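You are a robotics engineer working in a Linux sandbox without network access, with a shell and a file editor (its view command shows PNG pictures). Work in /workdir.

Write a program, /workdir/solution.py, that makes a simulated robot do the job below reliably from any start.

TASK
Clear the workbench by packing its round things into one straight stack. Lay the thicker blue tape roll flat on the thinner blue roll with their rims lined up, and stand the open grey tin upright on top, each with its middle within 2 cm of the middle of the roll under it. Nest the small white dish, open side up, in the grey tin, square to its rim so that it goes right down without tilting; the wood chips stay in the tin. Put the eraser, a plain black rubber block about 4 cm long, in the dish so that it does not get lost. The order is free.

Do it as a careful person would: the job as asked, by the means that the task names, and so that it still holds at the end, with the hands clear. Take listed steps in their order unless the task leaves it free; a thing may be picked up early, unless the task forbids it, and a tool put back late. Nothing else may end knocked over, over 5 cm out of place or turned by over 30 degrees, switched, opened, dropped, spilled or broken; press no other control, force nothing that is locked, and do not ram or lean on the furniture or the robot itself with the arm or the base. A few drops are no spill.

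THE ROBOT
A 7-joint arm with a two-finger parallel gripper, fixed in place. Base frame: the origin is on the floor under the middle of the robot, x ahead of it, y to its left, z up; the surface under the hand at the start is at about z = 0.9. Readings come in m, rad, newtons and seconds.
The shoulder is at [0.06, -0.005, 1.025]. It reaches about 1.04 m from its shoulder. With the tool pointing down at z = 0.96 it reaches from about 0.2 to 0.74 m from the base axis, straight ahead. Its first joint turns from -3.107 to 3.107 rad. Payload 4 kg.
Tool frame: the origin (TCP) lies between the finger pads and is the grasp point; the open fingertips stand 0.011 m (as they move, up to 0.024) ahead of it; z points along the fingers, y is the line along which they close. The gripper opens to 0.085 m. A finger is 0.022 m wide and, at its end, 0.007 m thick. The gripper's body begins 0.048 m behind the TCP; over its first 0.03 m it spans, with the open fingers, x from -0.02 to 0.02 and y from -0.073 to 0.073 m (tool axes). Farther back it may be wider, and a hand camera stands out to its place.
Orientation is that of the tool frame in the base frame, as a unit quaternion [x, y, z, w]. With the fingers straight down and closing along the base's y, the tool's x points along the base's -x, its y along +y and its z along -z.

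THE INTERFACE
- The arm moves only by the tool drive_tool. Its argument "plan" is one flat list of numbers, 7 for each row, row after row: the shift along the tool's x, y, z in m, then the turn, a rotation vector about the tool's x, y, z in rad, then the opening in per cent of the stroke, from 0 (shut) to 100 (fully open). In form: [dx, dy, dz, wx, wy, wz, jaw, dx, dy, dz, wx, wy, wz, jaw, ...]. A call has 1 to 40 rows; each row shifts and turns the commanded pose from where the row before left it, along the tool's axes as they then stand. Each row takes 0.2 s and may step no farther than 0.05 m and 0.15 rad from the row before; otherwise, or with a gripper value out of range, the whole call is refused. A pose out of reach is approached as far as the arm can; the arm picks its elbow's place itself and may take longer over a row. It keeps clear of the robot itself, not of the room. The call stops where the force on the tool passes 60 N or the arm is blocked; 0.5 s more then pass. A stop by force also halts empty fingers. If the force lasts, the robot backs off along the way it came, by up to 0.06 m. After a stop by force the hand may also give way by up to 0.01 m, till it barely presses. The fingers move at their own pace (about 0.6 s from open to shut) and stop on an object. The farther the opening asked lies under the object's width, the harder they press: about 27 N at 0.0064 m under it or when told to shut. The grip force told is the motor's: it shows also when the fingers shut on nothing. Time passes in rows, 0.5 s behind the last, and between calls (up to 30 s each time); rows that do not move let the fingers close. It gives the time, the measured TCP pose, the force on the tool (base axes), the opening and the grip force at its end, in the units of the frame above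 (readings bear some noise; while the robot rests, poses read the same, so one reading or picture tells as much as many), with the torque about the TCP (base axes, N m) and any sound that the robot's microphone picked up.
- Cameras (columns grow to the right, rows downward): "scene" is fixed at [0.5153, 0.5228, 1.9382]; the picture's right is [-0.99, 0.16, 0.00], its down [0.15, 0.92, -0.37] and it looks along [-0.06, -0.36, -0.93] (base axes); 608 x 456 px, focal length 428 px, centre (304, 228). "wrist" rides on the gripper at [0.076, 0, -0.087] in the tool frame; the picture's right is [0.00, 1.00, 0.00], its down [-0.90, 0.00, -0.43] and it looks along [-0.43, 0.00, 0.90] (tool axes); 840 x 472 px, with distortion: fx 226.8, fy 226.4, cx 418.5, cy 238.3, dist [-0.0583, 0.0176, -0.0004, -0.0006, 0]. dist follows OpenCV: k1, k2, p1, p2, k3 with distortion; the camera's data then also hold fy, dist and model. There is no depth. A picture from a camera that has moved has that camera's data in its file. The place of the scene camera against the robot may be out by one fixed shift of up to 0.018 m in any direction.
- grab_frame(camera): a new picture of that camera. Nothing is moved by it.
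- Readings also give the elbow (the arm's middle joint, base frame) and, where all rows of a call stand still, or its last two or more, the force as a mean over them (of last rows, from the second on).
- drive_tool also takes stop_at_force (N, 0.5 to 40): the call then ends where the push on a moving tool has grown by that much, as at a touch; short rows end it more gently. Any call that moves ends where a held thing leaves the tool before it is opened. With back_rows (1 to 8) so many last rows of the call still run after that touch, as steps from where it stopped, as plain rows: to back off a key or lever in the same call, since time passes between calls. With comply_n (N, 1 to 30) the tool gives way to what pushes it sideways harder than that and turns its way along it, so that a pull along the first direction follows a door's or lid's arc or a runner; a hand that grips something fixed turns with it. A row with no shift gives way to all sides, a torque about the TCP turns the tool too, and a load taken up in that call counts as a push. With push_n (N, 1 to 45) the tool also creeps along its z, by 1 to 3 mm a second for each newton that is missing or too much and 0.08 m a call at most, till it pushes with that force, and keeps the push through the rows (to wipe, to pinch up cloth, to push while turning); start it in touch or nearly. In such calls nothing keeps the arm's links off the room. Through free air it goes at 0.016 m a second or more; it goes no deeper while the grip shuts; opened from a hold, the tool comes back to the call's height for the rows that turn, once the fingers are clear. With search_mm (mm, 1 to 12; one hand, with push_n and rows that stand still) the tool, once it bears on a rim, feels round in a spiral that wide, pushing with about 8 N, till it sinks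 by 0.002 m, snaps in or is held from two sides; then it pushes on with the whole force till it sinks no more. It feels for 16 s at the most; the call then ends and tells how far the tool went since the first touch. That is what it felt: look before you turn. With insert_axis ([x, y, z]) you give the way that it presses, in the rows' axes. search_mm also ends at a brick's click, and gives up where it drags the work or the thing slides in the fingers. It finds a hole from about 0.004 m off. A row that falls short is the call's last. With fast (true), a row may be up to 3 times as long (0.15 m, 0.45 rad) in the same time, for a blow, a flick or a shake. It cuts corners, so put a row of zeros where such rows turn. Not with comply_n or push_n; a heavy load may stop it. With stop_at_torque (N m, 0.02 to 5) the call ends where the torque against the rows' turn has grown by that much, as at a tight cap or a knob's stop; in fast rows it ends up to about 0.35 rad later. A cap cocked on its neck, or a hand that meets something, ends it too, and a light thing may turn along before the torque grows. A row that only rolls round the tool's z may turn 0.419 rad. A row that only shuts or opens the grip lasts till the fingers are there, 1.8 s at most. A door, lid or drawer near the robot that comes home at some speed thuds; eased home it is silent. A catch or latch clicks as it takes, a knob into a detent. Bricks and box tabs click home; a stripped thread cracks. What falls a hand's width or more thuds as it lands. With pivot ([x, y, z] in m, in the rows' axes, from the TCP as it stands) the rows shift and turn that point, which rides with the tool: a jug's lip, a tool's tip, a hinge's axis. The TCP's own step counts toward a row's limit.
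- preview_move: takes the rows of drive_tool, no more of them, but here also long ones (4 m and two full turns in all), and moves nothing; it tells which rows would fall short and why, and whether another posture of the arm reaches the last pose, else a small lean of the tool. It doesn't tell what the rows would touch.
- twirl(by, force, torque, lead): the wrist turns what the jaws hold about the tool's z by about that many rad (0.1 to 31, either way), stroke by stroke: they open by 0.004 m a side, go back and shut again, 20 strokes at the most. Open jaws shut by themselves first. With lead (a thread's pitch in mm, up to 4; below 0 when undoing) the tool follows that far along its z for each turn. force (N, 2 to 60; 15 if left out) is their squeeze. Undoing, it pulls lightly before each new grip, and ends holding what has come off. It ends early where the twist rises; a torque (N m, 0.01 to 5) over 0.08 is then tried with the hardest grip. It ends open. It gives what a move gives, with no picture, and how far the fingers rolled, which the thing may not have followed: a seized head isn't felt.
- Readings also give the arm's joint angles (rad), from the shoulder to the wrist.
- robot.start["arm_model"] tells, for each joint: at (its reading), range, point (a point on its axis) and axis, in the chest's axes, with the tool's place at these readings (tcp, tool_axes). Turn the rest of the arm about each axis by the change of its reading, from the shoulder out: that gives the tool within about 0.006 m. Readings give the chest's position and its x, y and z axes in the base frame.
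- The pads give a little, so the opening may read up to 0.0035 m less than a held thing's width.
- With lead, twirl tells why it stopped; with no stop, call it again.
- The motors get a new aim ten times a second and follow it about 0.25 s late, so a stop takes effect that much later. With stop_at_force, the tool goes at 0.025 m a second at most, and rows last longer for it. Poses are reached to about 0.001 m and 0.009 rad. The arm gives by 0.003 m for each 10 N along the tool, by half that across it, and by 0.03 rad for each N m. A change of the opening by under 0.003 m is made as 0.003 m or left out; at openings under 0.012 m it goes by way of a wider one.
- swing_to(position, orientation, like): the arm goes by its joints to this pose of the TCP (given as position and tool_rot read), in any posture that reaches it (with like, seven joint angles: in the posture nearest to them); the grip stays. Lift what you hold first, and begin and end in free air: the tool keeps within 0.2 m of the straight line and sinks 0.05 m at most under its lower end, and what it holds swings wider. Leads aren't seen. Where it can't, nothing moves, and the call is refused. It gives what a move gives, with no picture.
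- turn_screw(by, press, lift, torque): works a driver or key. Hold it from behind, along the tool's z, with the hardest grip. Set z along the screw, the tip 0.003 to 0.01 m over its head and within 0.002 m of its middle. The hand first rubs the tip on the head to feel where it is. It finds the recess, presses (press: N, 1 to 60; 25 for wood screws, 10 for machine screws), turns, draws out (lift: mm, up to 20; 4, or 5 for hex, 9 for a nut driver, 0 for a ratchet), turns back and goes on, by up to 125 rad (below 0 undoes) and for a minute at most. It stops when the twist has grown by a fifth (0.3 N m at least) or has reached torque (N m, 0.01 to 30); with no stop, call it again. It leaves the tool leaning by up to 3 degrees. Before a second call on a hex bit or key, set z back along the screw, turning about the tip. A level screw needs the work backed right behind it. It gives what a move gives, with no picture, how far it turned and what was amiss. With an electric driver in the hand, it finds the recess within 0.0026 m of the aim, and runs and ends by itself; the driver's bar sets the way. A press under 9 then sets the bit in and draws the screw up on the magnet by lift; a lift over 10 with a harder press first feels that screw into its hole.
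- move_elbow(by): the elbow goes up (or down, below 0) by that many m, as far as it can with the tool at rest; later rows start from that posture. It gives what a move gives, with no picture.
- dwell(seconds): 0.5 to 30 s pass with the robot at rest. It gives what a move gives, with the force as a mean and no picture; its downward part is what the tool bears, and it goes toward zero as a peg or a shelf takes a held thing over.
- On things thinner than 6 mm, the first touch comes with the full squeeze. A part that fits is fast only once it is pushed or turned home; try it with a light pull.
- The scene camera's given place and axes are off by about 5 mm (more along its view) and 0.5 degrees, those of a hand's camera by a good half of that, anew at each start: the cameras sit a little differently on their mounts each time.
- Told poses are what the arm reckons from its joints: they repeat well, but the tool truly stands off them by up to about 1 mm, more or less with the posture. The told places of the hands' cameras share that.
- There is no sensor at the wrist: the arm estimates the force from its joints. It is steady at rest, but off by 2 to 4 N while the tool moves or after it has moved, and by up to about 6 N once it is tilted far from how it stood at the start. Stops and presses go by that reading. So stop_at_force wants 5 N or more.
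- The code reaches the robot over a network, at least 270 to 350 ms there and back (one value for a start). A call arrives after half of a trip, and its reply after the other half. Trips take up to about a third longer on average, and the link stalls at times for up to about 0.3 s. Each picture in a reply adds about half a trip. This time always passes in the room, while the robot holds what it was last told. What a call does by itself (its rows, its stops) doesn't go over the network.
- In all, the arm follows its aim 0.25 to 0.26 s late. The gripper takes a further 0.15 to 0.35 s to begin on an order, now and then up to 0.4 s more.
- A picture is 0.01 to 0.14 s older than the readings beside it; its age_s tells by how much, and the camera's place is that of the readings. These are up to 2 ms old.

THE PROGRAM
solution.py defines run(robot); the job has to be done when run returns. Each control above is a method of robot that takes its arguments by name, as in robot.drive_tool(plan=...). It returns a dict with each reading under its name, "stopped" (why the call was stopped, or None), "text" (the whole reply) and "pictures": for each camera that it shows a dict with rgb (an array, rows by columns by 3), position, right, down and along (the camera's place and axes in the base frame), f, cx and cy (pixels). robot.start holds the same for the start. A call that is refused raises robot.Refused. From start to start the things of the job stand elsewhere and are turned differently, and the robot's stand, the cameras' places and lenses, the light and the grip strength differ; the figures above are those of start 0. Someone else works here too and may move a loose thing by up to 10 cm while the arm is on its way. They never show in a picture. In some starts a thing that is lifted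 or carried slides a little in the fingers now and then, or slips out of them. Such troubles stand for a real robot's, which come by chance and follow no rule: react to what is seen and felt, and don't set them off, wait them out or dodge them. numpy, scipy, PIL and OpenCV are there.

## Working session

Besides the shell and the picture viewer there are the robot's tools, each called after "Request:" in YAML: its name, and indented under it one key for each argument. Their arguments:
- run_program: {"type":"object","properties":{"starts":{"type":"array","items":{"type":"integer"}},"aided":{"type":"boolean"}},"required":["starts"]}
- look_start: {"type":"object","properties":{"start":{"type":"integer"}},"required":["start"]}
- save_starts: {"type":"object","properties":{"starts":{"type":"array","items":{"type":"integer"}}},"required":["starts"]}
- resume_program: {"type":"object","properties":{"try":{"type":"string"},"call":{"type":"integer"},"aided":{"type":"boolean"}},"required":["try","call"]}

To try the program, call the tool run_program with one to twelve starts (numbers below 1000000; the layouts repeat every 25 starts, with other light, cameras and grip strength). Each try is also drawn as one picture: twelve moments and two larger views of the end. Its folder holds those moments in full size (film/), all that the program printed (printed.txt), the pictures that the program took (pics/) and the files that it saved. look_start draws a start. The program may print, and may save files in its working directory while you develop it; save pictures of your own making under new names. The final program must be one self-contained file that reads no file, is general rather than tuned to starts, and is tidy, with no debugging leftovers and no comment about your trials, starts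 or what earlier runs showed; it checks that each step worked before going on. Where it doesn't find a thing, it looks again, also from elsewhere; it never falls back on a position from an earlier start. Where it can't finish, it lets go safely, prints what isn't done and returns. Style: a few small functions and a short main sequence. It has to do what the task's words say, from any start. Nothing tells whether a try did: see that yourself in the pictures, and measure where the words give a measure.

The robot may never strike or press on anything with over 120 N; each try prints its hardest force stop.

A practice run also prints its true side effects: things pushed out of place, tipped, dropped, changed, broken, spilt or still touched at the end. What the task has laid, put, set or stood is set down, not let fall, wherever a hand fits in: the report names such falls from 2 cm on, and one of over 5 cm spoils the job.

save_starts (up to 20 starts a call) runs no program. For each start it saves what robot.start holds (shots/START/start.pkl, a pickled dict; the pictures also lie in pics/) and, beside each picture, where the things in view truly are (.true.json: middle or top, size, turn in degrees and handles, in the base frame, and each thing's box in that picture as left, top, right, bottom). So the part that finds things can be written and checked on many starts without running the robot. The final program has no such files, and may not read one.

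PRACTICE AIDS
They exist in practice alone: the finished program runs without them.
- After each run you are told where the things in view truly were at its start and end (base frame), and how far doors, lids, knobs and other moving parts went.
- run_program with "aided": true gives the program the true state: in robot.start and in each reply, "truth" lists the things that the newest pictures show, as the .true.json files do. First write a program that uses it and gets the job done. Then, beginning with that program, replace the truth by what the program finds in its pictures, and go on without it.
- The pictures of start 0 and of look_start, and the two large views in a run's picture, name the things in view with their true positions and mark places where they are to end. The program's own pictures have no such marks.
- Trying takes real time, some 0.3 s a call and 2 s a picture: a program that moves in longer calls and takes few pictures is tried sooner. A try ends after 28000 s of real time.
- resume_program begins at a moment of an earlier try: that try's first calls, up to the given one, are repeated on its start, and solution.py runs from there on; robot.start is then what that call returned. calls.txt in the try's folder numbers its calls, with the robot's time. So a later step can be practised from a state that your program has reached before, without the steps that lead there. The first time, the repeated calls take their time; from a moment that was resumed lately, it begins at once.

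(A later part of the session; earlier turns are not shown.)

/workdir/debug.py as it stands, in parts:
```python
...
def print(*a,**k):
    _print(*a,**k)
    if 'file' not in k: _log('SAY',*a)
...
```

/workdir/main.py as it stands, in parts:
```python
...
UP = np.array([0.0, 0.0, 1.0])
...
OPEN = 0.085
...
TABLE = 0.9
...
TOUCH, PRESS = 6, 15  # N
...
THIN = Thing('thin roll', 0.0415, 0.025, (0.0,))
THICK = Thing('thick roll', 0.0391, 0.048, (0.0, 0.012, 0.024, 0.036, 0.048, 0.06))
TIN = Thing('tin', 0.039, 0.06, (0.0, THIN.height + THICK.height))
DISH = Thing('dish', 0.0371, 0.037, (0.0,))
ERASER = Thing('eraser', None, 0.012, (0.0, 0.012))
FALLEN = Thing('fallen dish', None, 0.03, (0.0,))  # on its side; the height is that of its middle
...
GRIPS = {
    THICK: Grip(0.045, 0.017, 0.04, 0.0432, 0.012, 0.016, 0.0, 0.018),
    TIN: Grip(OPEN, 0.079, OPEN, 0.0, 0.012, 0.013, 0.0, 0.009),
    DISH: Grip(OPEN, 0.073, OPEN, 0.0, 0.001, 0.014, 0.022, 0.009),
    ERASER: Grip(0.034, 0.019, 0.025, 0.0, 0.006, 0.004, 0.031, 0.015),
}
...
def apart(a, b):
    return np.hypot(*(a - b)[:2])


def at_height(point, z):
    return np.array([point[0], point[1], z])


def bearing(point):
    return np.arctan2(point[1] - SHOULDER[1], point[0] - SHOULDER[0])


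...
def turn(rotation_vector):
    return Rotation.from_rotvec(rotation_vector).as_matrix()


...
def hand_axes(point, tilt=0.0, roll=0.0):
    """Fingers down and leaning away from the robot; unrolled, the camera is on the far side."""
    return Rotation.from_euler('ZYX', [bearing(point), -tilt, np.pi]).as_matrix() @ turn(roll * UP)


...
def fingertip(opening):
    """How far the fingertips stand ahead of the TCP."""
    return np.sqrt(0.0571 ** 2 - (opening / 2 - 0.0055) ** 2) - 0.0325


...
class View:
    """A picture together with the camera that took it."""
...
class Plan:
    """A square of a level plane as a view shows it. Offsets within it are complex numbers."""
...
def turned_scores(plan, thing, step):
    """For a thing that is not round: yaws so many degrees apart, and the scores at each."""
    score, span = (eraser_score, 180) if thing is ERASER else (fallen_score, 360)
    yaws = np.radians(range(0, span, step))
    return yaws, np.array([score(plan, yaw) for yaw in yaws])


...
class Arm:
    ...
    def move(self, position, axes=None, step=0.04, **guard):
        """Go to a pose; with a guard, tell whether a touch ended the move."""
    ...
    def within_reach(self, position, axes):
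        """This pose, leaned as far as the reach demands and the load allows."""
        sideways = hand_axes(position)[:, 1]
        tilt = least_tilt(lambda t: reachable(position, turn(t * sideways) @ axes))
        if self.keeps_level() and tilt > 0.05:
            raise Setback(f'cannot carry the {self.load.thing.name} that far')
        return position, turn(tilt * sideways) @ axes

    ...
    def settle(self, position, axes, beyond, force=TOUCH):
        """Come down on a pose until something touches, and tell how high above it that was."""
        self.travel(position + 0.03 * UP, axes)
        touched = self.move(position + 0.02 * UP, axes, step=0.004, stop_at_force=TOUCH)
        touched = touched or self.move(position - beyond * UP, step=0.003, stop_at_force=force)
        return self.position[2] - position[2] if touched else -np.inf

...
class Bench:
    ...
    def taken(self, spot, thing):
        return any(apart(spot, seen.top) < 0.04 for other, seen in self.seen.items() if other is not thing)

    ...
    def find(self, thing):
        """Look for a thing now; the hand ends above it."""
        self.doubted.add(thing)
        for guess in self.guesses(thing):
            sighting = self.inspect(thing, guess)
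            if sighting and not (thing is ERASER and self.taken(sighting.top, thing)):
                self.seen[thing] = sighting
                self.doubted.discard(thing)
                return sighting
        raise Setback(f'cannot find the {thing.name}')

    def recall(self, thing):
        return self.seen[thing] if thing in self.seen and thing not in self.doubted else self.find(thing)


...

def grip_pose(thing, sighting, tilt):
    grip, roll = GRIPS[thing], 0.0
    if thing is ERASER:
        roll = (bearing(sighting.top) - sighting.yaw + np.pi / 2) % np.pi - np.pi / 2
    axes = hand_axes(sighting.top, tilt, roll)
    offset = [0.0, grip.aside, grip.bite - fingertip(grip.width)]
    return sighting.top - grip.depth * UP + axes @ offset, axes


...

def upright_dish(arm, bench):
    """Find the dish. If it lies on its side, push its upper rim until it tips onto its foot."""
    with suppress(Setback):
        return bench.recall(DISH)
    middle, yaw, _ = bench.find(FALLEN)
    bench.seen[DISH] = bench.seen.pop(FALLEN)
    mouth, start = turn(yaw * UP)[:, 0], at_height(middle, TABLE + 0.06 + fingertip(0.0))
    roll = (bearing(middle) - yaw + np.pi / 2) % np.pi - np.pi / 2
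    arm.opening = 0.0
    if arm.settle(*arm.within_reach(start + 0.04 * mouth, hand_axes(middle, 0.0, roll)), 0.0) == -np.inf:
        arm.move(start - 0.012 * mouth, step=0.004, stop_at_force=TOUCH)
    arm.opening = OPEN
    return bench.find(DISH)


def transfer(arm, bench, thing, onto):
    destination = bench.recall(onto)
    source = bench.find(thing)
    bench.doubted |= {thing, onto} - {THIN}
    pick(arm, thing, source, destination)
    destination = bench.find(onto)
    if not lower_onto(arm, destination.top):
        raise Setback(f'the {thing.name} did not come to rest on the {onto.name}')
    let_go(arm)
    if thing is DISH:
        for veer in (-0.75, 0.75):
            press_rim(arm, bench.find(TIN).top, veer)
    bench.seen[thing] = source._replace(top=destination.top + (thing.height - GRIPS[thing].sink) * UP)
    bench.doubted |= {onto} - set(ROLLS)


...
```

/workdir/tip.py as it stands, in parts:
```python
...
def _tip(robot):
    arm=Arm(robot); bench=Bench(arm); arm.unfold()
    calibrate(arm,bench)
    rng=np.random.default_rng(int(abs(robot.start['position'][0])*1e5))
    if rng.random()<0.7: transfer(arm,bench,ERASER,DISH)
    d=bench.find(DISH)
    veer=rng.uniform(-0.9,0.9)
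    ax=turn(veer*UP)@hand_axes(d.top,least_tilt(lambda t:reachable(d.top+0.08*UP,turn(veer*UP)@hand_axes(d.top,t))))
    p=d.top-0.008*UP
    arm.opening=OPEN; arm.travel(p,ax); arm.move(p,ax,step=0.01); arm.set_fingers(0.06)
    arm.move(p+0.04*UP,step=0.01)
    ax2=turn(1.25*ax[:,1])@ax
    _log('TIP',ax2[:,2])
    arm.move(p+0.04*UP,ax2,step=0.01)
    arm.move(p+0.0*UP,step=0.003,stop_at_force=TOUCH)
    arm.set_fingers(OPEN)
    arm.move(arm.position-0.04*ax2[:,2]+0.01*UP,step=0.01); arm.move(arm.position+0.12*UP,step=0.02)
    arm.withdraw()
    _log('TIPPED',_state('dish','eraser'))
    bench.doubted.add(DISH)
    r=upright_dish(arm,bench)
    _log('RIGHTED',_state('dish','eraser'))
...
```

Request:
run_program:
  starts: [0,1,2,3,4,5]
  aided: true

```text
start 0: the program ran to its end; ended at 305 s after 167 calls; force stops 0; side effects: none; picture: runs/031_start0/film.png
truly, at the start (base frame, m): blue masking tape roll middle [0.48, 0.37, 0.971], turned -45.0 degrees; masking tape middle [0.699, 0.198, 0.912], turned 42.0 degrees; scrap tin middle [0.664, -0.084, 0.93], turned -63.0 degrees; white oil dish middle [0.62, 0.04, 0.918], turned 40.0 degrees; black eraser middle [0.303, 0.592, 0.914], turned -39.0 degrees; fret spacing card middle [0.425, 0.21, 0.902], turned -107.0 degrees; blue pencil middle [0.381, 0.32, 0.906], turned -117.0 degrees; mahogany offcut middle [0.228, 0.281, 0.933], turned -90.0 degrees; wooden handscrew clamp middle [0.438, 0.387, 0.925], turned -108.0 degrees; inner handscrew handle middle [0.38, 0.39, 0.927], turned to -0.0 degrees (shut 0.0, open 360.0); outer handscrew handle middle [0.553, 0.333, 0.926], turned to -0.0 degrees (shut 0.0, open 360.0); handscrew jaw middle [0.49, 0.386, 0.925], turned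 to -0.0 degrees (shut -12.0, open 38.0); spiral notepad middle [0.336, 0.428, 0.905], turned -111.0 degrees; loose ebony fretboard middle [0.268, 0.483, 0.912], turned -132.0 degrees; wood chip middle [0.648, -0.092, 0.908], turned -63.0 degrees; wood chip middle [0.664, -0.084, 0.908], turned -59.0 degrees
truly, at the end (base frame, m): blue masking tape roll middle [0.48, 0.37, 0.971], turned -45.0 degrees; masking tape middle [0.699, 0.198, 0.912], turned 42.0 degrees; scrap tin middle [0.664, -0.084, 0.93], turned -63.0 degrees; white oil dish middle [0.667, 0.059, 0.918], turned 47.0 degrees; black eraser middle [0.665, 0.058, 0.91], turned -170.0 degrees; wood chip middle [0.664, -0.084, 0.908], turned -59.0 degrees; wood chip middle [0.648, -0.092, 0.908], turned -63.0 degrees; wood chip middle [0.68, -0.076, 0.908], turned -55.0 degrees; fret spacing card middle [0.425, 0.21, 0.902], turned -107.0 degrees; outer handscrew handle middle [0.553, 0.333, 0.926], turned to -0.0 degrees (shut 0.0, open 360.0); handscrew jaw middle [0.49, 0.386, 0.925], turned to -0.0 degrees (shut -12.0, open 38.0); blue pencil middle [0.381, 0.32, 0.906], turned -117.0 degrees; wooden handscrew clamp middle [0.438, 0.387, 0.925], turned -108.0 degrees; inner handscrew handle middle [0.38, 0.39, 0.927], turned to 0.0 degrees (shut 0.0, open 360.0); mahogany offcut middle [0.228, 0.281, 0.933], turned -90.0 degrees
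truly, parts that move: inner handscrew handle turns from 0 (shut) to 360 (open) degrees: -0 at the start, -0 to -0 on the way, 0 at the end; outer handscrew handle turns from 0 (shut) to 360 (open) degrees: -0 at the start, -0 to -0 on the way, -0 at the end; handscrew jaw turns from -12 (shut) to 38 (open) degrees: -0 at the start, -0 to -0 on the way, -0 at the end; blue bar clamp pad slides from 0 (shut) to 25 (open) mm: -0 at the start, -0 to -0 on the way, -0 at the end; blue bar clamp jaw slides from 0 (shut) to 420 (open) mm: 0 at the start, 0 to 0 on the way, 0 at the end; blue bar clamp handle turns from 0 (shut) to 360 (open) degrees: -0 at the start, -0 to -0 on the way, -0 at the end; grey bar clamp pad slides from 0 (shut) to 25 (open) mm: 0 at the start, 0 to 0 on the way, 0 at the end; grey bar clamp handle turns from 0 (shut) to 360 (open) degrees: 0 at the start, 0 to 0 on the way, 0 at the end

start 1: the program ran to its end; ended at 337 s after 186 calls; force stops 0; side effects: oil dish tipped; picture: runs/031_start1/film.png
truly, at the start (base frame, m): blue masking tape roll middle [0.48, 0.37, 0.971], turned -45.0 degrees; masking tape middle [0.76, 0.092, 0.912], turned 121.0 degrees; scrap tin middle [0.574, -0.048, 0.93], turned 3.0 degrees; white oil dish middle [0.605, 0.205, 0.918], turned 21.0 degrees; black eraser middle [0.303, 0.592, 0.914], turned -39.0 degrees; wood chip middle [0.575, -0.066, 0.908], turned 3.0 degrees; wood chip middle [0.574, -0.048, 0.908], turned 7.0 degrees; wood chip middle [0.573, -0.03, 0.908], turned 11.0 degrees; fret spacing card middle [0.425, 0.211, 0.902], turned -107.0 degrees
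truly, at the end (base frame, m): blue masking tape roll middle [0.48, 0.37, 0.971], turned -45.0 degrees; masking tape middle [0.76, 0.092, 0.912], turned 121.0 degrees; scrap tin middle [0.574, -0.048, 0.93], turned 3.0 degrees; white oil dish middle [0.614, 0.212, 0.93], turned -2.0 degrees; black eraser middle [0.62, 0.216, 0.925], turned 177.0 degrees
truly, parts that move: inner handscrew handle turns from 0 (shut) to 360 (open) degrees: -0 at the start, -0 to -0 on the way, 0 at the end; handscrew jaw turns from -12 (shut) to 38 (open) degrees: -0 at the start, -0 to -0 on the way, -0 at the end; outer handscrew handle turns from 0 (shut) to 360 (open) degrees: -0 at the start, -0 to -0 on the way, -0 at the end; blue bar clamp jaw slides from 0 (shut) to 420 (open) mm: 0 at the start, 0 to 0 on the way, 0 at the end; vice jaw slides from 0 (shut) to 130 (open) mm: 14 at the start, 14 to 14 on the way, 14 at the end; blue bar clamp pad slides from 0 (shut) to 25 (open) mm: -0 at the start, -0 to -0 on the way, -0 at the end; blue bar clamp handle turns from 0 (shut) to 360 (open) degrees: -0 at the start, -0 to -0 on the way, -0 at the end
SB cannot find the dish

start 2: the program ran to its end; ended at 271 s after 142 calls; force stops 0; side effects: none; picture: runs/031_start2/film.png
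truly, at the start (base frame, m): blue masking tape roll middle [0.48, 0.37, 0.971], turned -45.0 degrees; masking tape middle [0.718, 0.227, 0.912], turned -136.0 degrees; scrap tin middle [0.574, -0.102, 0.93], turned 104.0 degrees; white oil dish middle [0.527, 0.05, 0.918], turned 23.0 degrees; black eraser middle [0.303, 0.592, 0.914], turned -39.0 degrees; mahogany offcut middle [0.228, 0.282, 0.933], turned -90.0 degrees; inner handscrew handle middle [0.38, 0.39, 0.927], turned to -0.0 degrees (shut 0.0, open 360.0); loose ebony fretboard middle [0.268, 0.483, 0.912], turned -132.0 degrees; blue pencil middle [0.381, 0.32, 0.906], turned -117.0 degrees; spiral notepad middle [0.336, 0.429, 0.905], turned -111.0 degrees; green bench mat middle [0.247, 0.483, 0.901], turned -45.0 degrees; wooden handscrew clamp middle [0.438, 0.387, 0.925], turned -108.0 degrees; small glue bottle middle [0.246, 0.52, 0.911], turned -133.0 degrees; fret spacing card middle [0.425, 0.211, 0.902], turned -107.0 degrees; guitar neck middle [0.04, 0.516, 0.976], turned 63.0 degrees; handscrew jaw middle [0.49, 0.386, 0.925], turned to -0.0 degrees (shut -12.0, open 38.0)
truly, at the end (base frame, m): blue masking tape roll middle [0.48, 0.37, 0.971], turned -45.0 degrees; masking tape middle [0.718, 0.227, 0.912], turned -136.0 degrees; scrap tin middle [0.574, -0.102, 0.93], turned 104.0 degrees; white oil dish middle [0.566, 0.039, 0.918], turned 36.0 degrees; black eraser middle [0.565, 0.042, 0.91], turned -152.0 degrees; wood chip middle [0.557, -0.106, 0.908], turned 112.0 degrees; wood chip middle [0.574, -0.102, 0.908], turned 108.0 degrees; wood chip middle [0.592, -0.097, 0.908], turned 104.0 degrees; fret spacing card middle [0.425, 0.211, 0.902], turned -107.0 degrees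; outer handscrew handle middle [0.553, 0.333, 0.926], turned to -0.0 degrees (shut 0.0, open 360.0); blue pencil middle [0.381, 0.32, 0.906], turned -117.0 degrees; wooden handscrew clamp middle [0.438, 0.387, 0.925], turned -108.0 degrees; handscrew jaw middle [0.49, 0.386, 0.925], turned to -0.0 degrees (shut -12.0, open 38.0); mahogany offcut middle [0.228, 0.282, 0.933], turned -90.0 degrees; inner handscrew handle middle [0.38, 0.39, 0.927], turned to 0.0 degrees (shut 0.0, open 360.0); spiral notepad middle [0.336, 0.429, 0.905], turned -111.0 degrees
truly, parts that move: inner handscrew handle turns from 0 (shut) to 360 (open) degrees: -0 at the start, -0 to -0 on the way, 0 at the end; handscrew jaw turns from -12 (shut) to 38 (open) degrees: -0 at the start, -0 to -0 on the way, -0 at the end; outer handscrew handle turns from 0 (shut) to 360 (open) degrees: -0 at the start, -0 to -0 on the way, -0 at the end; vice jaw slides from 0 (shut) to 130 (open) mm: 14 at the start, 14 to 14 on the way, 14 at the end; blue bar clamp pad slides from 0 (shut) to 25 (open) mm: -0 at the start, -0 to -0 on the way, -0 at the end; blue bar clamp jaw slides from 0 (shut) to 420 (open) mm: 0 at the start, 0 to 0 on the way, 0 at the end; blue bar clamp handle turns from 0 (shut) to 360 (open) degrees: -0 at the start, -0 to -0 on the way, -0 at the end

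start 3: the program ran to its end; ended at 114 s after 53 calls; force stops 0; side effects: none; picture: runs/031_start3/film.png
truly, at the start (base frame, m): blue masking tape roll middle [0.445, 0.405, 0.971], turned -45.0 degrees; masking tape middle [0.585, 0.184, 0.912], turned 29.0 degrees; scrap tin middle [0.732, -0.032, 0.93], turned 10.0 degrees; white oil dish middle [0.496, -0.001, 0.918], turned 3.0 degrees; black eraser middle [0.268, 0.627, 0.914], turned -39.0 degrees; mahogany offcut middle [0.193, 0.317, 0.933], turned -90.0 degrees; blue pencil middle [0.346, 0.356, 0.906], turned -117.0 degrees; fret spacing card middle [0.389, 0.246, 0.902], turned -107.0 degrees; inner handscrew handle middle [0.345, 0.425, 0.927], turned to -0.0 degrees (shut 0.0, open 360.0); wooden handscrew clamp middle [0.402, 0.422, 0.925], turned -108.0 degrees; spiral notepad middle [0.301, 0.464, 0.905], turned -111.0 degrees; handscrew jaw middle [0.455, 0.421, 0.925], turned to -0.0 degrees (shut -12.0, open 38.0); loose ebony fretboard middle [0.233, 0.518, 0.912], turned -132.0 degrees; outer handscrew handle middle [0.518, 0.369, 0.926], turned to -0.0 degrees (shut 0.0, open 360.0); green bench mat middle [0.212, 0.519, 0.901], turned -45.0 degrees; small glue bottle middle [0.211, 0.555, 0.911], turned -133.0 degrees
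truly, at the end (base frame, m): blue masking tape roll middle [0.445, 0.405, 0.971], turned -45.0 degrees; masking tape middle [0.585, 0.184, 0.912], turned 29.0 degrees; scrap tin middle [0.732, -0.032, 0.93], turned 10.0 degrees; white oil dish middle [0.517, 0.006, 0.918], turned 5.0 degrees; black eraser middle [0.515, 0.006, 0.91], turned -180.0 degrees; wood chip middle [0.732, -0.032, 0.908], turned 14.0 degrees; wood chip middle [0.735, -0.049, 0.908], turned 10.0 degrees; fret spacing card middle [0.389, 0.246, 0.902], turned -107.0 degrees; outer handscrew handle middle [0.518, 0.369, 0.926], turned to -0.0 degrees (shut 0.0, open 360.0); blue pencil middle [0.346, 0.356, 0.906], turned -117.0 degrees; mahogany offcut middle [0.193, 0.317, 0.933], turned -90.0 degrees; wooden handscrew clamp middle [0.402, 0.422, 0.925], turned -108.0 degrees; handscrew jaw middle [0.455, 0.421, 0.925], turned to -0.0 degrees (shut -12.0, open 38.0)
truly, parts that move: inner handscrew handle turns from 0 (shut) to 360 (open) degrees: -0 at the start, -0 to -0 on the way, 0 at the end; handscrew jaw turns from -12 (shut) to 38 (open) degrees: -0 at the start, -0 to -0 on the way, -0 at the end; outer handscrew handle turns from 0 (shut) to 360 (open) degrees: -0 at the start, -0 to -0 on the way, -0 at the end; blue bar clamp pad slides from 0 (shut) to 25 (open) mm: -0 at the start, -0 to -0 on the way, -0 at the end; blue bar clamp jaw slides from 0 (shut) to 420 (open) mm: 0 at the start, 0 to 0 on the way, 0 at the end; blue bar clamp handle turns from 0 (shut) to 360 (open) degrees: -0 at the start, -0 to -0 on the way, -0 at the end
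SB the arm fell short

start 4: the program ran to its end; ended at 277 s after 141 calls; force stops 0; side effects: none; picture: runs/031_start4/film.png
truly, at the start (base frame, m): blue masking tape roll middle [0.445, 0.405, 0.971], turned -45.0 degrees; masking tape middle [0.601, 0.194, 0.912], turned -148.0 degrees; scrap tin middle [0.696, -0.1, 0.93], turned -147.0 degrees; white oil dish middle [0.52, 0.06, 0.918], turned 101.0 degrees; black eraser middle [0.268, 0.627, 0.914], turned -39.0 degrees; wood chip middle [0.686, -0.085, 0.908], turned -147.0 degrees; wood chip middle [0.696, -0.1, 0.908], turned -143.0 degrees; fret spacing card middle [0.389, 0.246, 0.902], turned -107.0 degrees; wood chip middle [0.706, -0.115, 0.908], turned -139.0 degrees
truly, at the end (base frame, m): blue masking tape roll middle [0.445, 0.405, 0.971], turned -45.0 degrees; masking tape middle [0.601, 0.194, 0.912], turned -148.0 degrees; scrap tin middle [0.696, -0.1, 0.93], turned -147.0 degrees; white oil dish middle [0.546, 0.099, 0.918], turned 106.0 degrees; black eraser middle [0.546, 0.096, 0.91], turned -176.0 degrees; fret spacing card middle [0.389, 0.246, 0.902], turned -107.0 degrees; wood chip middle [0.686, -0.085, 0.908], turned -147.0 degrees; outer handscrew handle middle [0.518, 0.369, 0.926], turned to -0.0 degrees (shut 0.0, open 360.0); wood chip middle [0.696, -0.1, 0.908], turned -143.0 degrees; blue pencil middle [0.346, 0.356, 0.906], turned -117.0 degrees; wood chip middle [0.706, -0.115, 0.908], turned -139.0 degrees; handscrew jaw middle [0.455, 0.421, 0.925], turned to -0.0 degrees (shut -12.0, open 38.0); wooden handscrew clamp middle [0.402, 0.422, 0.925], turned -108.0 degrees; mahogany offcut middle [0.193, 0.317, 0.933], turned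 -90.0 degrees; inner handscrew handle middle [0.345, 0.425, 0.927], turned to 0.0 degrees (shut 0.0, open 360.0); spiral notepad middle [0.301, 0.464, 0.905], turned -111.0 degrees
truly, parts that move: outer handscrew handle turns from 0 (shut) to 360 (open) degrees: -0 at the start, -0 to -0 on the way, -0 at the end; handscrew jaw turns from -12 (shut) to 38 (open) degrees: -0 at the start, -0 to -0 on the way, -0 at the end; inner handscrew handle turns from 0 (shut) to 360 (open) degrees: -0 at the start, -0 to -0 on the way, 0 at the end; blue bar clamp pad slides from 0 (shut) to 25 (open) mm: -0 at the start, -0 to -0 on the way, -0 at the end; vice jaw slides from 0 (shut) to 130 (open) mm: 14 at the start, 14 to 14 on the way, 14 at the end; blue bar clamp handle turns from 0 (shut) to 360 (open) degrees: -0 at the start, -0 to -0 on the way, -0 at the end; blue bar clamp jaw slides from 0 (shut) to 420 (open) mm: 0 at the start, 0 to 0 on the way, 0 at the end; grey bar clamp handle turns from 0 (shut) to 360 (open) degrees: 0 at the start, 0 to 0 on the way, 0 at the end

start 5: the program ran to its end; ended at 367 s after 201 calls; force stops 0; side effects: oil dish tipped; picture: runs/031_start5/film.png
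truly, at the start (base frame, m): blue masking tape roll middle [0.48, 0.37, 0.971], turned -45.0 degrees; masking tape middle [0.786, 0.058, 0.912], turned -65.0 degrees; scrap tin middle [0.672, -0.025, 0.93], turned -172.0 degrees; white oil dish middle [0.643, 0.17, 0.918], turned -33.0 degrees; black eraser middle [0.303, 0.592, 0.914], turned -39.0 degrees; fret spacing card middle [0.425, 0.211, 0.902], turned -107.0 degrees; wood chip middle [0.672, -0.025, 0.908], turned -168.0 degrees; wood chip middle [0.674, -0.043, 0.908], turned -164.0 degrees; wood chip middle [0.669, -0.007, 0.908], turned -172.0 degrees; blue bar clamp pad middle [0.521, -0.11, 0.747], slid to -0.0 (shut 0.0, open 0.025); mahogany offcut middle [0.228, 0.282, 0.933], turned -90.0 degrees; blue bar clamp middle [0.46, -0.049, 0.734], turned -45.0 degrees
truly, at the end (base frame, m): blue masking tape roll middle [0.48, 0.37, 0.971], turned -45.0 degrees; masking tape middle [0.786, 0.058, 0.912], turned -65.0 degrees; scrap tin middle [0.672, -0.025, 0.93], turned -172.0 degrees; white oil dish middle [0.652, 0.171, 0.93], turned -47.0 degrees; black eraser middle [0.659, 0.172, 0.925], turned -116.0 degrees; blue bar clamp pad middle [0.521, -0.11, 0.747], slid to -0.0 (shut 0.0, open 0.025)
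truly, parts that move: blue bar clamp pad slides from 0 (shut) to 25 (open) mm: -0 at the start, -0 to -0 on the way, -0 at the end; outer handscrew handle turns from 0 (shut) to 360 (open) degrees: -0 at the start, -0 to -0 on the way, -0 at the end; blue bar clamp handle turns from 0 (shut) to 360 (open) degrees: -0 at the start, -0 to -0 on the way, -0 at the end; blue bar clamp jaw slides from 0 (shut) to 420 (open) mm: 0 at the start, 0 to 0 on the way, 0 at the end; handscrew jaw turns from -12 (shut) to 38 (open) degrees: -0 at the start, -0 to -0 on the way, -0 at the end; inner handscrew handle turns from 0 (shut) to 360 (open) degrees: -0 at the start, -0 to -0 on the way, 0 at the end; vice jaw slides from 0 (shut) to 130 (open) mm: 14 at the start, 14 to 14 on the way, 14 at the end; grey bar clamp pad slides from 0 (shut) to 25 (open) mm: 0 at the start, 0 to 0 on the way, 0 at the end
SB cannot find the dish
```

```bash
cd /workdir && for k in 0 1 2 3 4 5; do echo "== $k"; sed -n '/ TIP /,$p' runs/031_start$k/log.txt | grep -vE "^ *[0-9.]+ +(mv|fit)" | sed 's/  */ /g' | cut -c1-170; done; sed -n '/FOUND fallen/,$p' runs/031_start1/log.txt | head -12 | sed 's/  */ /g'| cut -c1-150;  sed -n '/FOUND fallen/,$p' runs/031_start5/log.txt | head -12 | sed 's/  */ /g'| cut -c1-150; sed -n '/FOUND fallen/,$p' runs/031_start0/log.txt | head -12 | sed 's/  */ /g'| cut -c1-150
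```

```text
== 0
128.9 TIP [ 0.9036 0.2899 -0.3153]
132.8 MOVED dish [0.62, 0.042, 0.958] [0.631, 0.044, 0.966] tilt 72 tcp before 0.011 after 0.011
132.8 MOVED eraser [0.619, 0.043, 0.949] [0.638, 0.046, 0.961] tilt 72 tcp before 0.020 after 0.020
136.6 MOVED dish [0.631, 0.044, 0.966] [0.631, 0.045, 0.93] tilt 72 tcp before 0.012 after 0.034
136.6 MOVED eraser [0.638, 0.046, 0.961] [0.638, 0.048, 0.926] tilt 72 tcp before 0.020 after 0.033
146.3 TIPPED dish [0.63, 0.046, 0.93] t73 | eraser [0.637, 0.048, 0.926] t73
287.8 FOUND fallen dish [0.6297 0.047 0.93 ] err [-0.3 1. -0. ] calls 17
296.0 SETTLE -inf -
299.7 MOVED dish [0.63, 0.046, 0.93] [0.667, 0.059, 0.918] tilt 0 tcp before 0.067 after 0.054
302.5 MOVED eraser [0.637, 0.048, 0.926] [0.665, 0.058, 0.91] tilt 0 tcp before 0.141 after 0.141
304.0 FOUND dish [0.6665 0.0596 0.937 ] err [-0.5 0.6 0.5] chips 0.00 dark 0.18 calls 5
304.0 RIGHTED dish [0.667, 0.059, 0.918] t0 | eraser [0.665, 0.058, 0.91] t0
304.0 END thick roll [0.48, 0.37, 0.971] t0 | thin roll [0.699, 0.198, 0.912] t0 | tin [0.664, -0.084, 0.93] t0 | dish [0.667, 0.059, 0.918] t0 | eraser [0.665, 0.058, 0.
== 1
 91.2 TIP [ 0.7864 0.5312 -0.3153]
 95.3 MOVED dish [0.605, 0.205, 0.958] [0.614, 0.211, 0.964] tilt 72 tcp before 0.011 after 0.010
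 95.3 MOVED eraser [0.604, 0.205, 0.95] [0.62, 0.216, 0.959] tilt 72 tcp before 0.019 after 0.018
 99.1 MOVED dish [0.614, 0.211, 0.964] [0.615, 0.212, 0.93] tilt 72 tcp before 0.011 after 0.031
 99.1 MOVED eraser [0.62, 0.216, 0.959] [0.621, 0.216, 0.925] tilt 72 tcp before 0.020 after 0.030
109.0 TIPPED dish [0.614, 0.212, 0.93] t73 | eraser [0.62, 0.216, 0.925] t73
218.0 FOUND fallen dish [0.7666 0.0898 0.93 ] err [ 152.6 -122.2 -0. ] calls 3
227.1 SETTLE -inf -
336.1 SAY SB cannot find the dish
336.1 END thick roll [0.48, 0.37, 0.971] t0 | thin roll [0.76, 0.092, 0.912] t0 | tin [0.574, -0.048, 0.93] t0 | dish [0.614, 0.212, 0.93] t73 | eraser [0.62, 0.216, 0.92
== 2
106.5 TIP [ 0.8798 -0.3557 -0.3153]
109.5 MOVED dish [0.525, 0.049, 0.958] [0.534, 0.046, 0.967] tilt 72 tcp before 0.011 after 0.011
109.5 MOVED eraser [0.524, 0.048, 0.95] [0.541, 0.044, 0.962] tilt 72 tcp before 0.019 after 0.019
113.3 MOVED dish [0.534, 0.046, 0.967] [0.534, 0.046, 0.93] tilt 72 tcp before 0.011 after 0.037
113.3 MOVED eraser [0.541, 0.044, 0.962] [0.542, 0.046, 0.926] tilt 72 tcp before 0.020 after 0.035
114.7 MOVED dish [0.534, 0.046, 0.93] [0.536, 0.052, 0.93] tilt 73 tcp before 0.011 after 0.011
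122.8 TIPPED dish [0.535, 0.052, 0.93] t73 | eraser [0.543, 0.052, 0.925] t74
253.6 FOUND fallen dish [0.535 0.0524 0.93 ] err [-0. 0.4 -0. ] calls 17
261.4 SETTLE -inf -
265.0 MOVED dish [0.535, 0.052, 0.93] [0.566, 0.039, 0.918] tilt 0 tcp before 0.068 after 0.055
268.3 MOVED eraser [0.543, 0.052, 0.925] [0.565, 0.042, 0.91] tilt 0 tcp before 0.142 after 0.142
269.9 FOUND dish [0.5653 0.039 0.937 ] err [-0.7 -0. 0.5] chips 0.00 dark 0.12 calls 5
269.9 RIGHTED dish [0.566, 0.039, 0.918] t0 | eraser [0.565, 0.042, 0.91] t0
269.9 END thick roll [0.48, 0.37, 0.971] t0 | thin roll [0.718, 0.227, 0.912] t0 | tin [0.574, -0.102, 0.93] t0 | dish [0.566, 0.039, 0.918] t0 | eraser [0.565, 0.042, 0.
== 3
103.3 TIP [ 0.9185 0.2386 -0.3153]
106.9 MOVED dish [0.496, 0.001, 0.959] [0.505, 0.003, 0.962] tilt 52 tcp before 0.010 after 0.010
106.9 MOVED eraser [0.496, 0.003, 0.95] [0.51, 0.005, 0.956] tilt 52 tcp before 0.019 after 0.019
109.4 MOVED dish [0.505, 0.003, 0.962] [0.5, 0.001, 0.945] tilt 52 tcp before 0.011 after 0.017
109.4 MOVED eraser [0.51, 0.005, 0.956] [0.505, 0.004, 0.938] tilt 52 tcp before 0.019 after 0.019
110.9 MOVED dish [0.5, 0.001, 0.945] [0.517, 0.006, 0.918] tilt 0 tcp before 0.010 after 0.010
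110.9 MOVED eraser [0.505, 0.004, 0.938] [0.515, 0.006, 0.91] tilt 0 tcp before 0.019 after 0.019
113.6 SAY SB the arm fell short
113.6 END thick roll [0.445, 0.405, 0.971] t0 | thin roll [0.585, 0.184, 0.912] t0 | tin [0.732, -0.032, 0.93] t0 | dish [0.517, 0.006, 0.918] t0 | eraser [0.515, 0.006, 
== 4
108.5 TIP [ 0.5672 0.7608 -0.3153]
111.4 MOVED dish [0.519, 0.061, 0.959] [0.526, 0.068, 0.964] tilt 72 tcp before 0.010 after 0.011
111.4 MOVED eraser [0.517, 0.06, 0.95] [0.532, 0.073, 0.959] tilt 72 tcp before 0.019 after 0.020
115.0 MOVED dish [0.526, 0.068, 0.964] [0.526, 0.07, 0.93] tilt 72 tcp before 0.011 after 0.029
115.0 MOVED eraser [0.532, 0.073, 0.959] [0.532, 0.074, 0.925] tilt 72 tcp before 0.020 after 0.028
124.3 TIPPED dish [0.525, 0.069, 0.93] t73 | eraser [0.531, 0.074, 0.925] t74
257.9 FOUND fallen dish [0.5248 0.07 0.93 ] err [-0.2 1. 0. ] calls 13
266.3 SETTLE -inf -
270.2 MOVED dish [0.525, 0.069, 0.93] [0.546, 0.099, 0.918] tilt 0 tcp before 0.067 after 0.056
273.8 MOVED eraser [0.531, 0.074, 0.925] [0.546, 0.096, 0.91] tilt 0 tcp before 0.142 after 0.142
276.2 FOUND dish [0.5458 0.0994 0.937 ] err [-0.2 0.4 0.5] chips 0.00 dark 0.13 calls 5
276.2 RIGHTED dish [0.546, 0.099, 0.918] t0 | eraser [0.546, 0.096, 0.91] t0
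276.2 END thick roll [0.445, 0.405, 0.971] t0 | thin roll [0.601, 0.194, 0.912] t0 | tin [0.696, -0.1, 0.93] t0 | dish [0.546, 0.099, 0.918] t0 | eraser [0.546, 0.096, 0.
== 5
 97.2 TIP [ 0.9298 -0.1898 -0.3153]
100.0 MOVED dish [0.642, 0.168, 0.959] [0.651, 0.167, 0.965] tilt 72 tcp before 0.010 after 0.011
100.0 MOVED eraser [0.64, 0.167, 0.95] [0.659, 0.164, 0.961] tilt 72 tcp before 0.019 after 0.020
103.9 MOVED dish [0.651, 0.167, 0.965] [0.652, 0.166, 0.93] tilt 73 tcp before 0.011 after 0.032
103.9 MOVED eraser [0.659, 0.164, 0.961] [0.659, 0.163, 0.926] tilt 73 tcp before 0.020 after 0.032
105.4 MOVED eraser [0.659, 0.163, 0.926] [0.66, 0.172, 0.925] tilt 75 tcp before 0.019 after 0.020
113.4 TIPPED dish [0.652, 0.171, 0.93] t73 | eraser [0.659, 0.172, 0.925] t75
236.5 FOUND fallen dish [0.7885 0.0557 0.93 ] err [ 136.5 -115.3 -0. ] calls 5
244.3 SETTLE -inf -
366.2 SAY SB cannot find the dish
366.2 END thick roll [0.48, 0.37, 0.971] t0 | thin roll [0.786, 0.058, 0.912] t0 | tin [0.672, -0.025, 0.93] t0 | dish [0.652, 0.171, 0.93] t73 | eraser [0.659, 0.172, 0.
218.0 FOUND fallen dish [0.7666 0.0898 0.93 ] err [ 152.6 -122.2 -0. ] calls 3
222.0 mv 115 [0.7277 0.0977 1.0387] F [-0.9, -1.0, 0.2] w 0.0 j [ 0.1 0.9 -0. 0.5 0. 1.6 -0.4] 
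224.6 mv 116 G [0.7276 0.0977 1.0029] F [0.4, 0.2, 0.7] w 0.0 j [ 0.1 1. -0. 0.5 0. 1.7 -0.4] 
227.1 mv 117 G [0.7279 0.0976 0.9833] F [-0.9, -0.1, -0.6] w 0.0 j [ 0.1 0.9 -0. 0.6 0. 1.6 -0.4] 
227.1 SETTLE -inf -
230.0 mv 118 G [0.7593 0.09 0.9819] F [-0.1, 0.5, 0.5] w 0.0 j [ 0.1 1.2 0. 0. -0. 1.9 -0.4] [('out of reach, approached as far as the arm can', 'row 
231.7 mv 119 [0.7596 0.0896 1.0398] F [-0.1, 0.1, 0.3] w 0.0851 j [ 0.1 0.9 0. 0.5 -0. 1.5 -0.4] 
233.2 mv 120 [0.6897 0.0793 1.0414] F [-1.1, -0.1, 0.5] w 0.0851 j [ 0.1 0.8 -0. 0.6 0. 1.7 -0. ] 
233.2 fit dish moved [ 1.7 2.1 10.7] err [ 151.3 -133.6 -0.8] share 0.47
235.3 mv 122 [0.6666 0.0763 1.1304] F [1.3, -0.2, 0.8] w 0.0851 j [ 0.1 0.7 -0. 0.6 0. 1.8 -0. ] 
237.4 mv 124 [0.6793 0.075 1.04 ] F [0.6, 0.2, -0.4] w 0.0851 j [ 0.1 0.8 -0. 0.6 0. 1.7 -0. ] 
237.4 fit dish moved [0.2 1. 7.6] err [ 149.3 -135.2 -3.9] share 0.49
236.5 FOUND fallen dish [0.7885 0.0557 0.93 ] err [ 136.5 -115.3 -0. ] calls 5
239.3 mv 123 [0.7493 0.0551 1.0405] F [-1.3, 0.3, 0.1] w 0.0 j [ 0.2 0.9 0.6 0.5 -0.5 1.6 0.1] 
242.0 mv 124 G [0.749 0.0547 1.0047] F [-0.5, 0.1, 1.0] w 0.0 j [ 0.2 1. 0.6 0.4 -0.5 1.7 0. ] 
244.3 mv 125 G [0.7488 0.0551 0.9858] F [0.9, -0.7, -1.4] w 0.0 j [ 0.2 1. 0.6 0.5 -0.5 1.6 0.1] 
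244.3 SETTLE -inf -
247.4 mv 126 G [0.7766 0.055 0.9845] F [1.9, -0.3, -1.2] w 0.0 j [ 0.1 1.2 0.6 0. -0.6 1.8 -0.1] [('out of reach, approached as far as the arm can', '
249.2 mv 127 [0.7762 0.0547 1.04 ] F [1.7, 0.1, -0.5] w 0.0848 j [ 0.2 0.9 0.6 0.6 -0.5 1.5 0.1] 
250.6 mv 128 [0.706 0.0481 1.0402] F [1.1, -0.5, 0.7] w 0.0848 j [ 0.2 0.9 0.6 0.6 -0.5 1.7 0.2] 
250.6 fit dish moved [-3.5 -1.3 9.7] err [ 146.5 -112.1 -1.8] share 0.49
252.6 mv 130 [0.6837 0.0466 1.1292] F [-1.5, 0.8, -0.7] w 0.0848 j [ 0.2 0.8 0.6 0.5 -0.5 1.8 0.2] 
254.8 mv 132 [0.6978 0.0505 1.0398] F [0.1, 0.1, 0.0] w 0.0848 j [ 0.2 0.9 0.6 0.5 -0.5 1.8 0.2] 
256.6 mv 134 [0.7174 0.0506 1.0404] F [0.3, 0.6, 0.3] w 0.0848 j [ 0.2 0.9 0.6 0.5 -0.5 1.7 0.2] 
287.8 FOUND fallen dish [0.6297 0.047 0.93 ] err [-0.3 1. -0. ] calls 17
290.5 mv 159 [0.5922 0.0366 1.0379] F [-1.3, 0.3, -0.1] w 0.0 j [ 0.4 0.6 0.7 1.1 -0.4 1.5 0.5] 
293.8 mv 160 G [0.5917 0.0363 1.0022] F [0.5, -1.0, 0.5] w 0.0 j [ 0.4 0.6 0.7 1.2 -0.4 1.4 0.5] 
296.0 mv 161 G [0.5916 0.0359 0.9821] F [-1.0, 1.3, 1.9] w 0.0 j [ 0.4 0.6 0.7 1.3 -0.4 1.4 0.5] 
296.0 SETTLE -inf -
299.7 MOVED dish [0.63, 0.046, 0.93] [0.667, 0.059, 0.918] tilt 0 tcp before 0.067 after 0.054
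299.7 mv 162 G [0.6413 0.0512 0.9828] F [-2.6, -1.7, 3.3] w 0.0 j [ 0.4 0.8 0.6 1. -0.4 1.5 0.5] 
301.1 mv 163 [0.6408 0.0513 1.0385] F [-0.7, -0.7, 0.8] w 0.0853 j [ 0.4 0.7 0.7 0.9 -0.4 1.6 0.4] 
302.5 mv 164 [0.5531 0.0406 1.0379] F [-1.8, -0.5, 1.2] w 0.0853 j [ 0.5 0.5 0.7 1.3 -0.3 1.4 0.3] 
302.5 MOVED eraser [0.637, 0.048, 0.926] [0.665, 0.058, 0.91] tilt 0 tcp before 0.141 after 0.141
304.0 mv 166 [0.5894 0.0518 1.0383] F [-2.2, 0.8, -0.6] w 0.0853 j [ 0.5 0.6 0.7 1.2 -0.4 1.5 0.3] 
304.0 fit dish moved [ 0.9 -0.9 -1. ] err [-0.5 0.6 -0.5] share 0.96
```

```bash
cd /workdir && python3 - <<'E'
s=open('main.py').read()
s=s.replace('''        return any(apart(spot, seen.top) < 0.04 for other, seen in self.seen.items() if other is not thing)''',
'''        """Whether another round thing stands there."""
        others = (seen.top for other, seen in self.seen.items() if other.radius and other is not thing)
        return any(apart(spot, top) < 0.04 for top in others)''')
s=s.replace("if sighting and not (thing is ERASER and self.taken(sighting.top, thing)):","if sighting and (thing.radius or not self.taken(sighting.top, thing)):")
old=s[s.index('def upright_dish'):s.index('def transfer')]
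new='''def upright_dish(arm, bench):
    """Find the dish. If it lies on its side, push its upper rim until it tips onto its foot."""
    with suppress(Setback):
        return bench.recall(DISH)
    if DISH in bench.seen:
        bench.seen[FALLEN] = bench.seen.pop(DISH)
    fallen = bench.seen[DISH] = bench.find(FALLEN)
    rim, mouth = at_height(fallen.top, TABLE + 0.06 + fingertip(0.0)), turn(fallen.yaw * UP)[:, 0]
    axes = hand_axes(rim, 0.0, roll_across(fallen))
    arm.opening = 0.0
    if arm.settle(*arm.within_reach(rim + 0.04 * mouth, axes), 0.0) < 0.002:
        arm.move(*arm.within_reach(rim - 0.012 * mouth, axes), step=0.004, stop_at_force=TOUCH)
    arm.opening = OPEN
    return bench.find(DISH)


'''
s=s.replace(old,new)
s=s.replace('''def grip_pose(thing, sighting, tilt):
    grip, roll = GRIPS[thing], 0.0
    if thing is ERASER:
        roll = (bearing(sighting.top) - sighting.yaw + np.pi / 2) % np.pi - np.pi / 2
    axes = hand_axes(sighting.top, tilt, roll)
''','''def roll_across(sighting):
    """The least roll of the hand with which the fingers close across a thing's axis."""
    return (bearing(sighting.top) - sighting.yaw + np.pi / 2) % np.pi - np.pi / 2


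def grip_pose(thing, sighting, tilt):
    grip = GRIPS[thing]
    axes = hand_axes(sighting.top, tilt, roll_across(sighting) if thing is ERASER else 0.0)
''')
open('main.py','w').write(s)
t=open('tip.py').read()
t=t.replace("    d=bench.find(DISH)\n","    bench.find(THIN); bench.find(THICK); bench.find(TIN)\n    d=bench.find(DISH)\n")
t=t.replace("if rng.random()<0.7","if rng.random()<0.5").replace("veer=rng.uniform(-0.9,0.9)","veer=rng.choice([-1,1])*rng.uniform(0.6,1.4)")
open('tip.py','w').write(t)
E
cat > ev5.py <<'E'
import glob,json,numpy as np,main as m,sys
from PIL import Image
from scipy.ndimage import maximum_filter
def load(p,sh):
    d=json.load(open(p[:-4]+'.json')); d['rgb']=np.array(Image.open(p).convert('RGB')); return m.View(d,sh)
for d in sys.argv[1:]:
    n=0
    for l in open(d+'/pics.jsonl'):
        r=json.loads(l)
        if r['cam']!='wrist' or 'dish' not in r['truth'] or r['truth']['dish']['tilt']<60: continue
        c=np.array(r['truth']['dish']['centre']); v=load(d+'/pics/%03d_wrist.png'%r['n'],r['shift'])
        off=m.apart(v.eye,c)
        if off>0.12 or n>3: continue
        n+=1
        out=[]
        for half,cell,st in ((0.25,0.0025,10),(0.15,0.0015,10),(0.07,0.001,3)):
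            p=m.Plan(v,m.at_height(c,0.93),half,cell); y,S=m.turned_scores(p,m.FALLEN,st); s=S.max(0)
            near=abs(p.offsets)<0.012
            k=np.unravel_index((s*near).argmax(),s.shape)
            out.append('%.2f y%d oth %.2f'%(s[k],np.degrees(y[S[:,k[0],k[1]].argmax()]),(s*(abs(p.offsets)>0.03)).max()))
        print(d[5:],r['n'],r['want'],'off %.2f h %.2f'%(off,v.eye[2]-0.9),*out,sep=' | ')
E
python3 ev5.py runs/031_start{0,1,2,4,5}
```

```text
Traceback (most recent call last):
  File "/workdir/ev5.py", line 11, in <module>
    c=np.array(r['truth']['dish']['centre']); v=load(d+'/pics/%03d_wrist.png'%r['n'],r['shift'])
                                                ~~~~^^^^^^^^^^^^^^^^^^^^^^^^^^^^^^^^^^^^^^^^^^^^
  File "/workdir/ev5.py", line 5, in load
    d=json.load(open(p[:-4]+'.json')); d['rgb']=np.array(Image.open(p).convert('RGB')); return m.View(d,sh)
                ~~~~^^^^^^^^^^^^^^^^
FileNotFoundError: [Errno 2] No such file or directory: 'runs/031_start0/pics/072_wrist.json'
```

```bash
cd /workdir && ls runs/031_start0/pics | head -20; ls runs/031_start0/pics | wc -l; python3 -c "
import json
print([(json.loads(l)['n'],json.loads(l)['cam'][0]) for l in open('runs/031_start0/pics.jsonl')])"; ls runs/031_start0/pics | grep png | tr '\n' ' '; cat ev2.py | head -20
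```

```text
000_scene.json
000_scene.png
000_wrist.json
000_wrist.png
003_scene.json
003_scene.png
005_wrist.json
005_wrist.png
008_wrist.json
008_wrist.png
010_wrist.json
010_wrist.png
013_wrist.json
013_wrist.png
015_wrist.json
015_wrist.png
018_wrist.json
018_wrist.png
020_wrist.json
020_wrist.png
146
[(2, 's'), (4, 'w'), (6, 'w'), (8, 'w'), (10, 'w'), (12, 'w'), (14, 'w'), (16, 'w'), (17, 's'), (19, 'w'), (20, 's'), (22, 'w'), (24, 'w'), (26, 'w'), (28, 'w'), (30, 'w'), (32, 'w'), (34, 'w'), (36, 'w'), (38, 'w'), (40, 'w'), (42, 'w'), (51, 'w'), (60, 'w'), (72, 'w'), (74, 'w'), (76, 'w'), (78, 'w'), (80, 'w'), (81, 's'), (83, 'w'), (85, 'w'), (87, 'w'), (89, 'w'), (91, 'w'), (93, 'w'), (95, 'w'), (97, 'w'), (99, 'w'), (101, 'w'), (103, 'w'), (105, 'w'), (107, 'w'), (109, 'w'), (111, 'w'), (113, 'w'), (115, 'w'), (117, 'w'), (119, 'w'), (121, 'w'), (123, 'w'), (125, 'w'), (127, 'w'), (129, 'w'), (131, 'w'), (133, 'w'), (135, 'w'), (137, 'w'), (139, 'w'), (141, 'w'), (142, 's'), (144, 'w'), (146, 'w'), (148, 'w'), (150, 'w'), (152, 'w'), (154, 'w'), (156, 'w'), (158, 'w'), (165, 'w'), (167, 'w')]
000_scene.png 000_wrist.png 003_scene.png 005_wrist.png 008_wrist.png 010_wrist.png 013_wrist.png 015_wrist.png 018_wrist.png 020_wrist.png 021_scene.png 023_wrist.png 024_scene.png 027_wrist.png 029_wrist.png 031_wrist.png 034_wrist.png 036_wrist.png 039_wrist.png 041_wrist.png 044_wrist.png 046_wrist.png 049_wrist.png 051_wrist.png 064_wrist.png 075_wrist.png 090_wrist.png 093_wrist.png 095_wrist.png 097_wrist.png 099_wrist.png 100_scene.png 102_wrist.png 104_wrist.png 107_wrist.png 109_wrist.png 111_wrist.png 114_wrist.png 116_wrist.png 118_wrist.png 121_wrist.png 123_wrist.png 125_wrist.png 127_wrist.png 130_wrist.png 132_wrist.png 134_wrist.png 136_wrist.png 138_wrist.png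 141_wrist.png 143_wrist.png 145_wrist.png 147_wrist.png 150_wrist.png 152_wrist.png 154_wrist.png 156_wrist.png 159_wrist.png 161_wrist.png 163_wrist.png 165_wrist.png 168_wrist.png 169_scene.png 171_wrist.png 173_wrist.png 176_wrist.png 178_wrist.png 180_wrist.png 182_wrist.png 184_wrist.png 187_wrist.png 194_wrist.png 197_wrist.png import glob,json,sys,numpy as np,main as m
from PIL import Image
from scipy.ndimage import maximum_filter
def load(p):
    d=json.load(open(p[:-4]+'.json')); d['rgb']=np.array(Image.open(p).convert('RGB')); return m.View(d,np.zeros(3))
TH={t.name:t for t in (m.THIN,m.THICK,m.TIN,m.DISH,m.ERASER)}
N={'thick roll':'blue masking tape roll','thin roll':'masking tape','tin':'scrap tin','dish':'white oil dish','eraser':'black eraser'}
def scored(view,thing):
    found=[]
    for rest in thing.rests:
        plan=m.Plan(view,m.at_height(m.SHOULDER+[0.4,0,0],m.TABLE+rest+thing.height),0.9,0.0025)
        score=np.max([m.eraser_score(plan,y) for y in np.radians(range(0,180,10))],0) if thing is m.ERASER else m.round_score(plan,thing)
        pk=(score==maximum_filter(score,12))&(score>0.35)
        found+=zip(score[pk],plan.grid[pk])
    return found
def rank(found,c):
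    best=[]
    for s,p in sorted(found,key=lambda i:-i[0]):
        if abs(m.bearing(p))<2 and 0.25<m.apart(p,m.SHOULDER)<0.95 and all(m.apart(p,o)>0.04 for _,o in best): best.append((s,p))
    for i,(s,p) in enumerate(best):
```

```bash
cd /workdir && python3 - <<'E'
s=open('ev5.py').read()
s=s.replace("    for l in open(d+'/pics.jsonl'):","    files=sorted(glob.glob(d+'/pics/*.png'),key=lambda f:int(f.split('/')[-1].split('_')[0]))[2:]\n    for l,f in zip(open(d+'/pics.jsonl'),files):").replace("d+'/pics/%03d_wrist.png'%r['n']","f").replace("r['n'],","f[-13:-10],")
open('ev5.py','w').write(s)
E
python3 ev5.py runs/031_start{0,1,2,4,5}
```

```text
031_start0 | 090 | dish | off 0.01 h 0.23 | 0.85 y200 oth 0.55 | 0.84 y200 oth 0.47 | 0.84 y198 oth 0.20
031_start0 | 093 | dish | off 0.01 h 0.33 | 0.80 y200 oth 0.60 | 0.82 y200 oth 0.56 | 0.83 y198 oth 0.18
031_start0 | 095 | dish | off 0.12 h 0.23 | 0.80 y200 oth 0.73 | 0.81 y200 oth 0.41 | 0.83 y198 oth 0.24
031_start0 | 107 | dish | off 0.11 h 0.23 | 0.81 y200 oth 0.70 | 0.79 y200 oth 0.43 | 0.82 y198 oth 0.24
031_start1 | 065 | dish | off 0.01 h 0.23 | 0.81 y210 oth 0.54 | 0.75 y210 oth 0.44 | 0.81 y213 oth 0.22
031_start1 | 067 | dish | off 0.01 h 0.32 | 0.74 y210 oth 0.58 | 0.79 y210 oth 0.44 | 0.81 y213 oth 0.22
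031_start1 | 070 | dish | off 0.01 h 0.22 | 0.80 y210 oth 0.53 | 0.77 y210 oth 0.46 | 0.81 y213 oth 0.21
031_start1 | 085 | dish | off 0.01 h 0.22 | 0.75 y210 oth 0.55 | 0.77 y210 oth 0.44 | 0.83 y213 oth 0.18
031_start2 | 077 | dish | off 0.01 h 0.23 | 0.88 y160 oth 0.50 | 0.87 y160 oth 0.31 | 0.85 y159 oth 0.15
031_start2 | 079 | dish | off 0.01 h 0.33 | 0.81 y160 oth 0.56 | 0.83 y160 oth 0.26 | 0.80 y156 oth 0.13
031_start2 | 096 | dish | off 0.02 h 0.23 | 0.87 y160 oth 0.53 | 0.87 y160 oth 0.56 | 0.88 y156 oth 0.15
031_start2 | 103 | dish | off 0.08 h 0.38 | 0.78 y160 oth 0.76 | 0.77 y160 oth 0.26 | 0.73 y159 oth 0.19
031_start4 | 076 | dish | off 0.01 h 0.23 | 0.82 y230 oth 0.33 | 0.79 y230 oth 0.30 | 0.84 y234 oth 0.19
031_start4 | 078 | dish | off 0.01 h 0.33 | 0.82 y230 oth 0.51 | 0.80 y230 oth 0.49 | 0.78 y234 oth 0.20
031_start4 | 095 | dish | off 0.01 h 0.23 | 0.81 y230 oth 0.32 | 0.80 y230 oth 0.27 | 0.81 y230 oth 0.21
031_start4 | 100 | dish | off 0.10 h 0.38 | 0.76 y230 oth 0.74 | 0.74 y230 oth 0.70 | 0.68 y234 oth 0.20
031_start5 | 066 | dish | off 0.01 h 0.23 | 0.85 y170 oth 0.58 | 0.81 y170 oth 0.23 | 0.85 y168 oth 0.20
031_start5 | 068 | dish | off 0.01 h 0.33 | 0.86 y170 oth 0.59 | 0.81 y170 oth 0.38 | 0.83 y168 oth 0.21
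031_start5 | 093 | dish | off 0.01 h 0.23 | 0.82 y170 oth 0.57 | 0.80 y170 oth 0.27 | 0.85 y168 oth 0.19
031_start5 | 119 | dish | off 0.01 h 0.23 | 0.86 y170 oth 0.57 | 0.79 y170 oth 0.23 | 0.86 y168 oth 0.21
```

```bash
cd /workdir && cat main.py debug.py tip.py > solution.py
```

```text
(no output)
```

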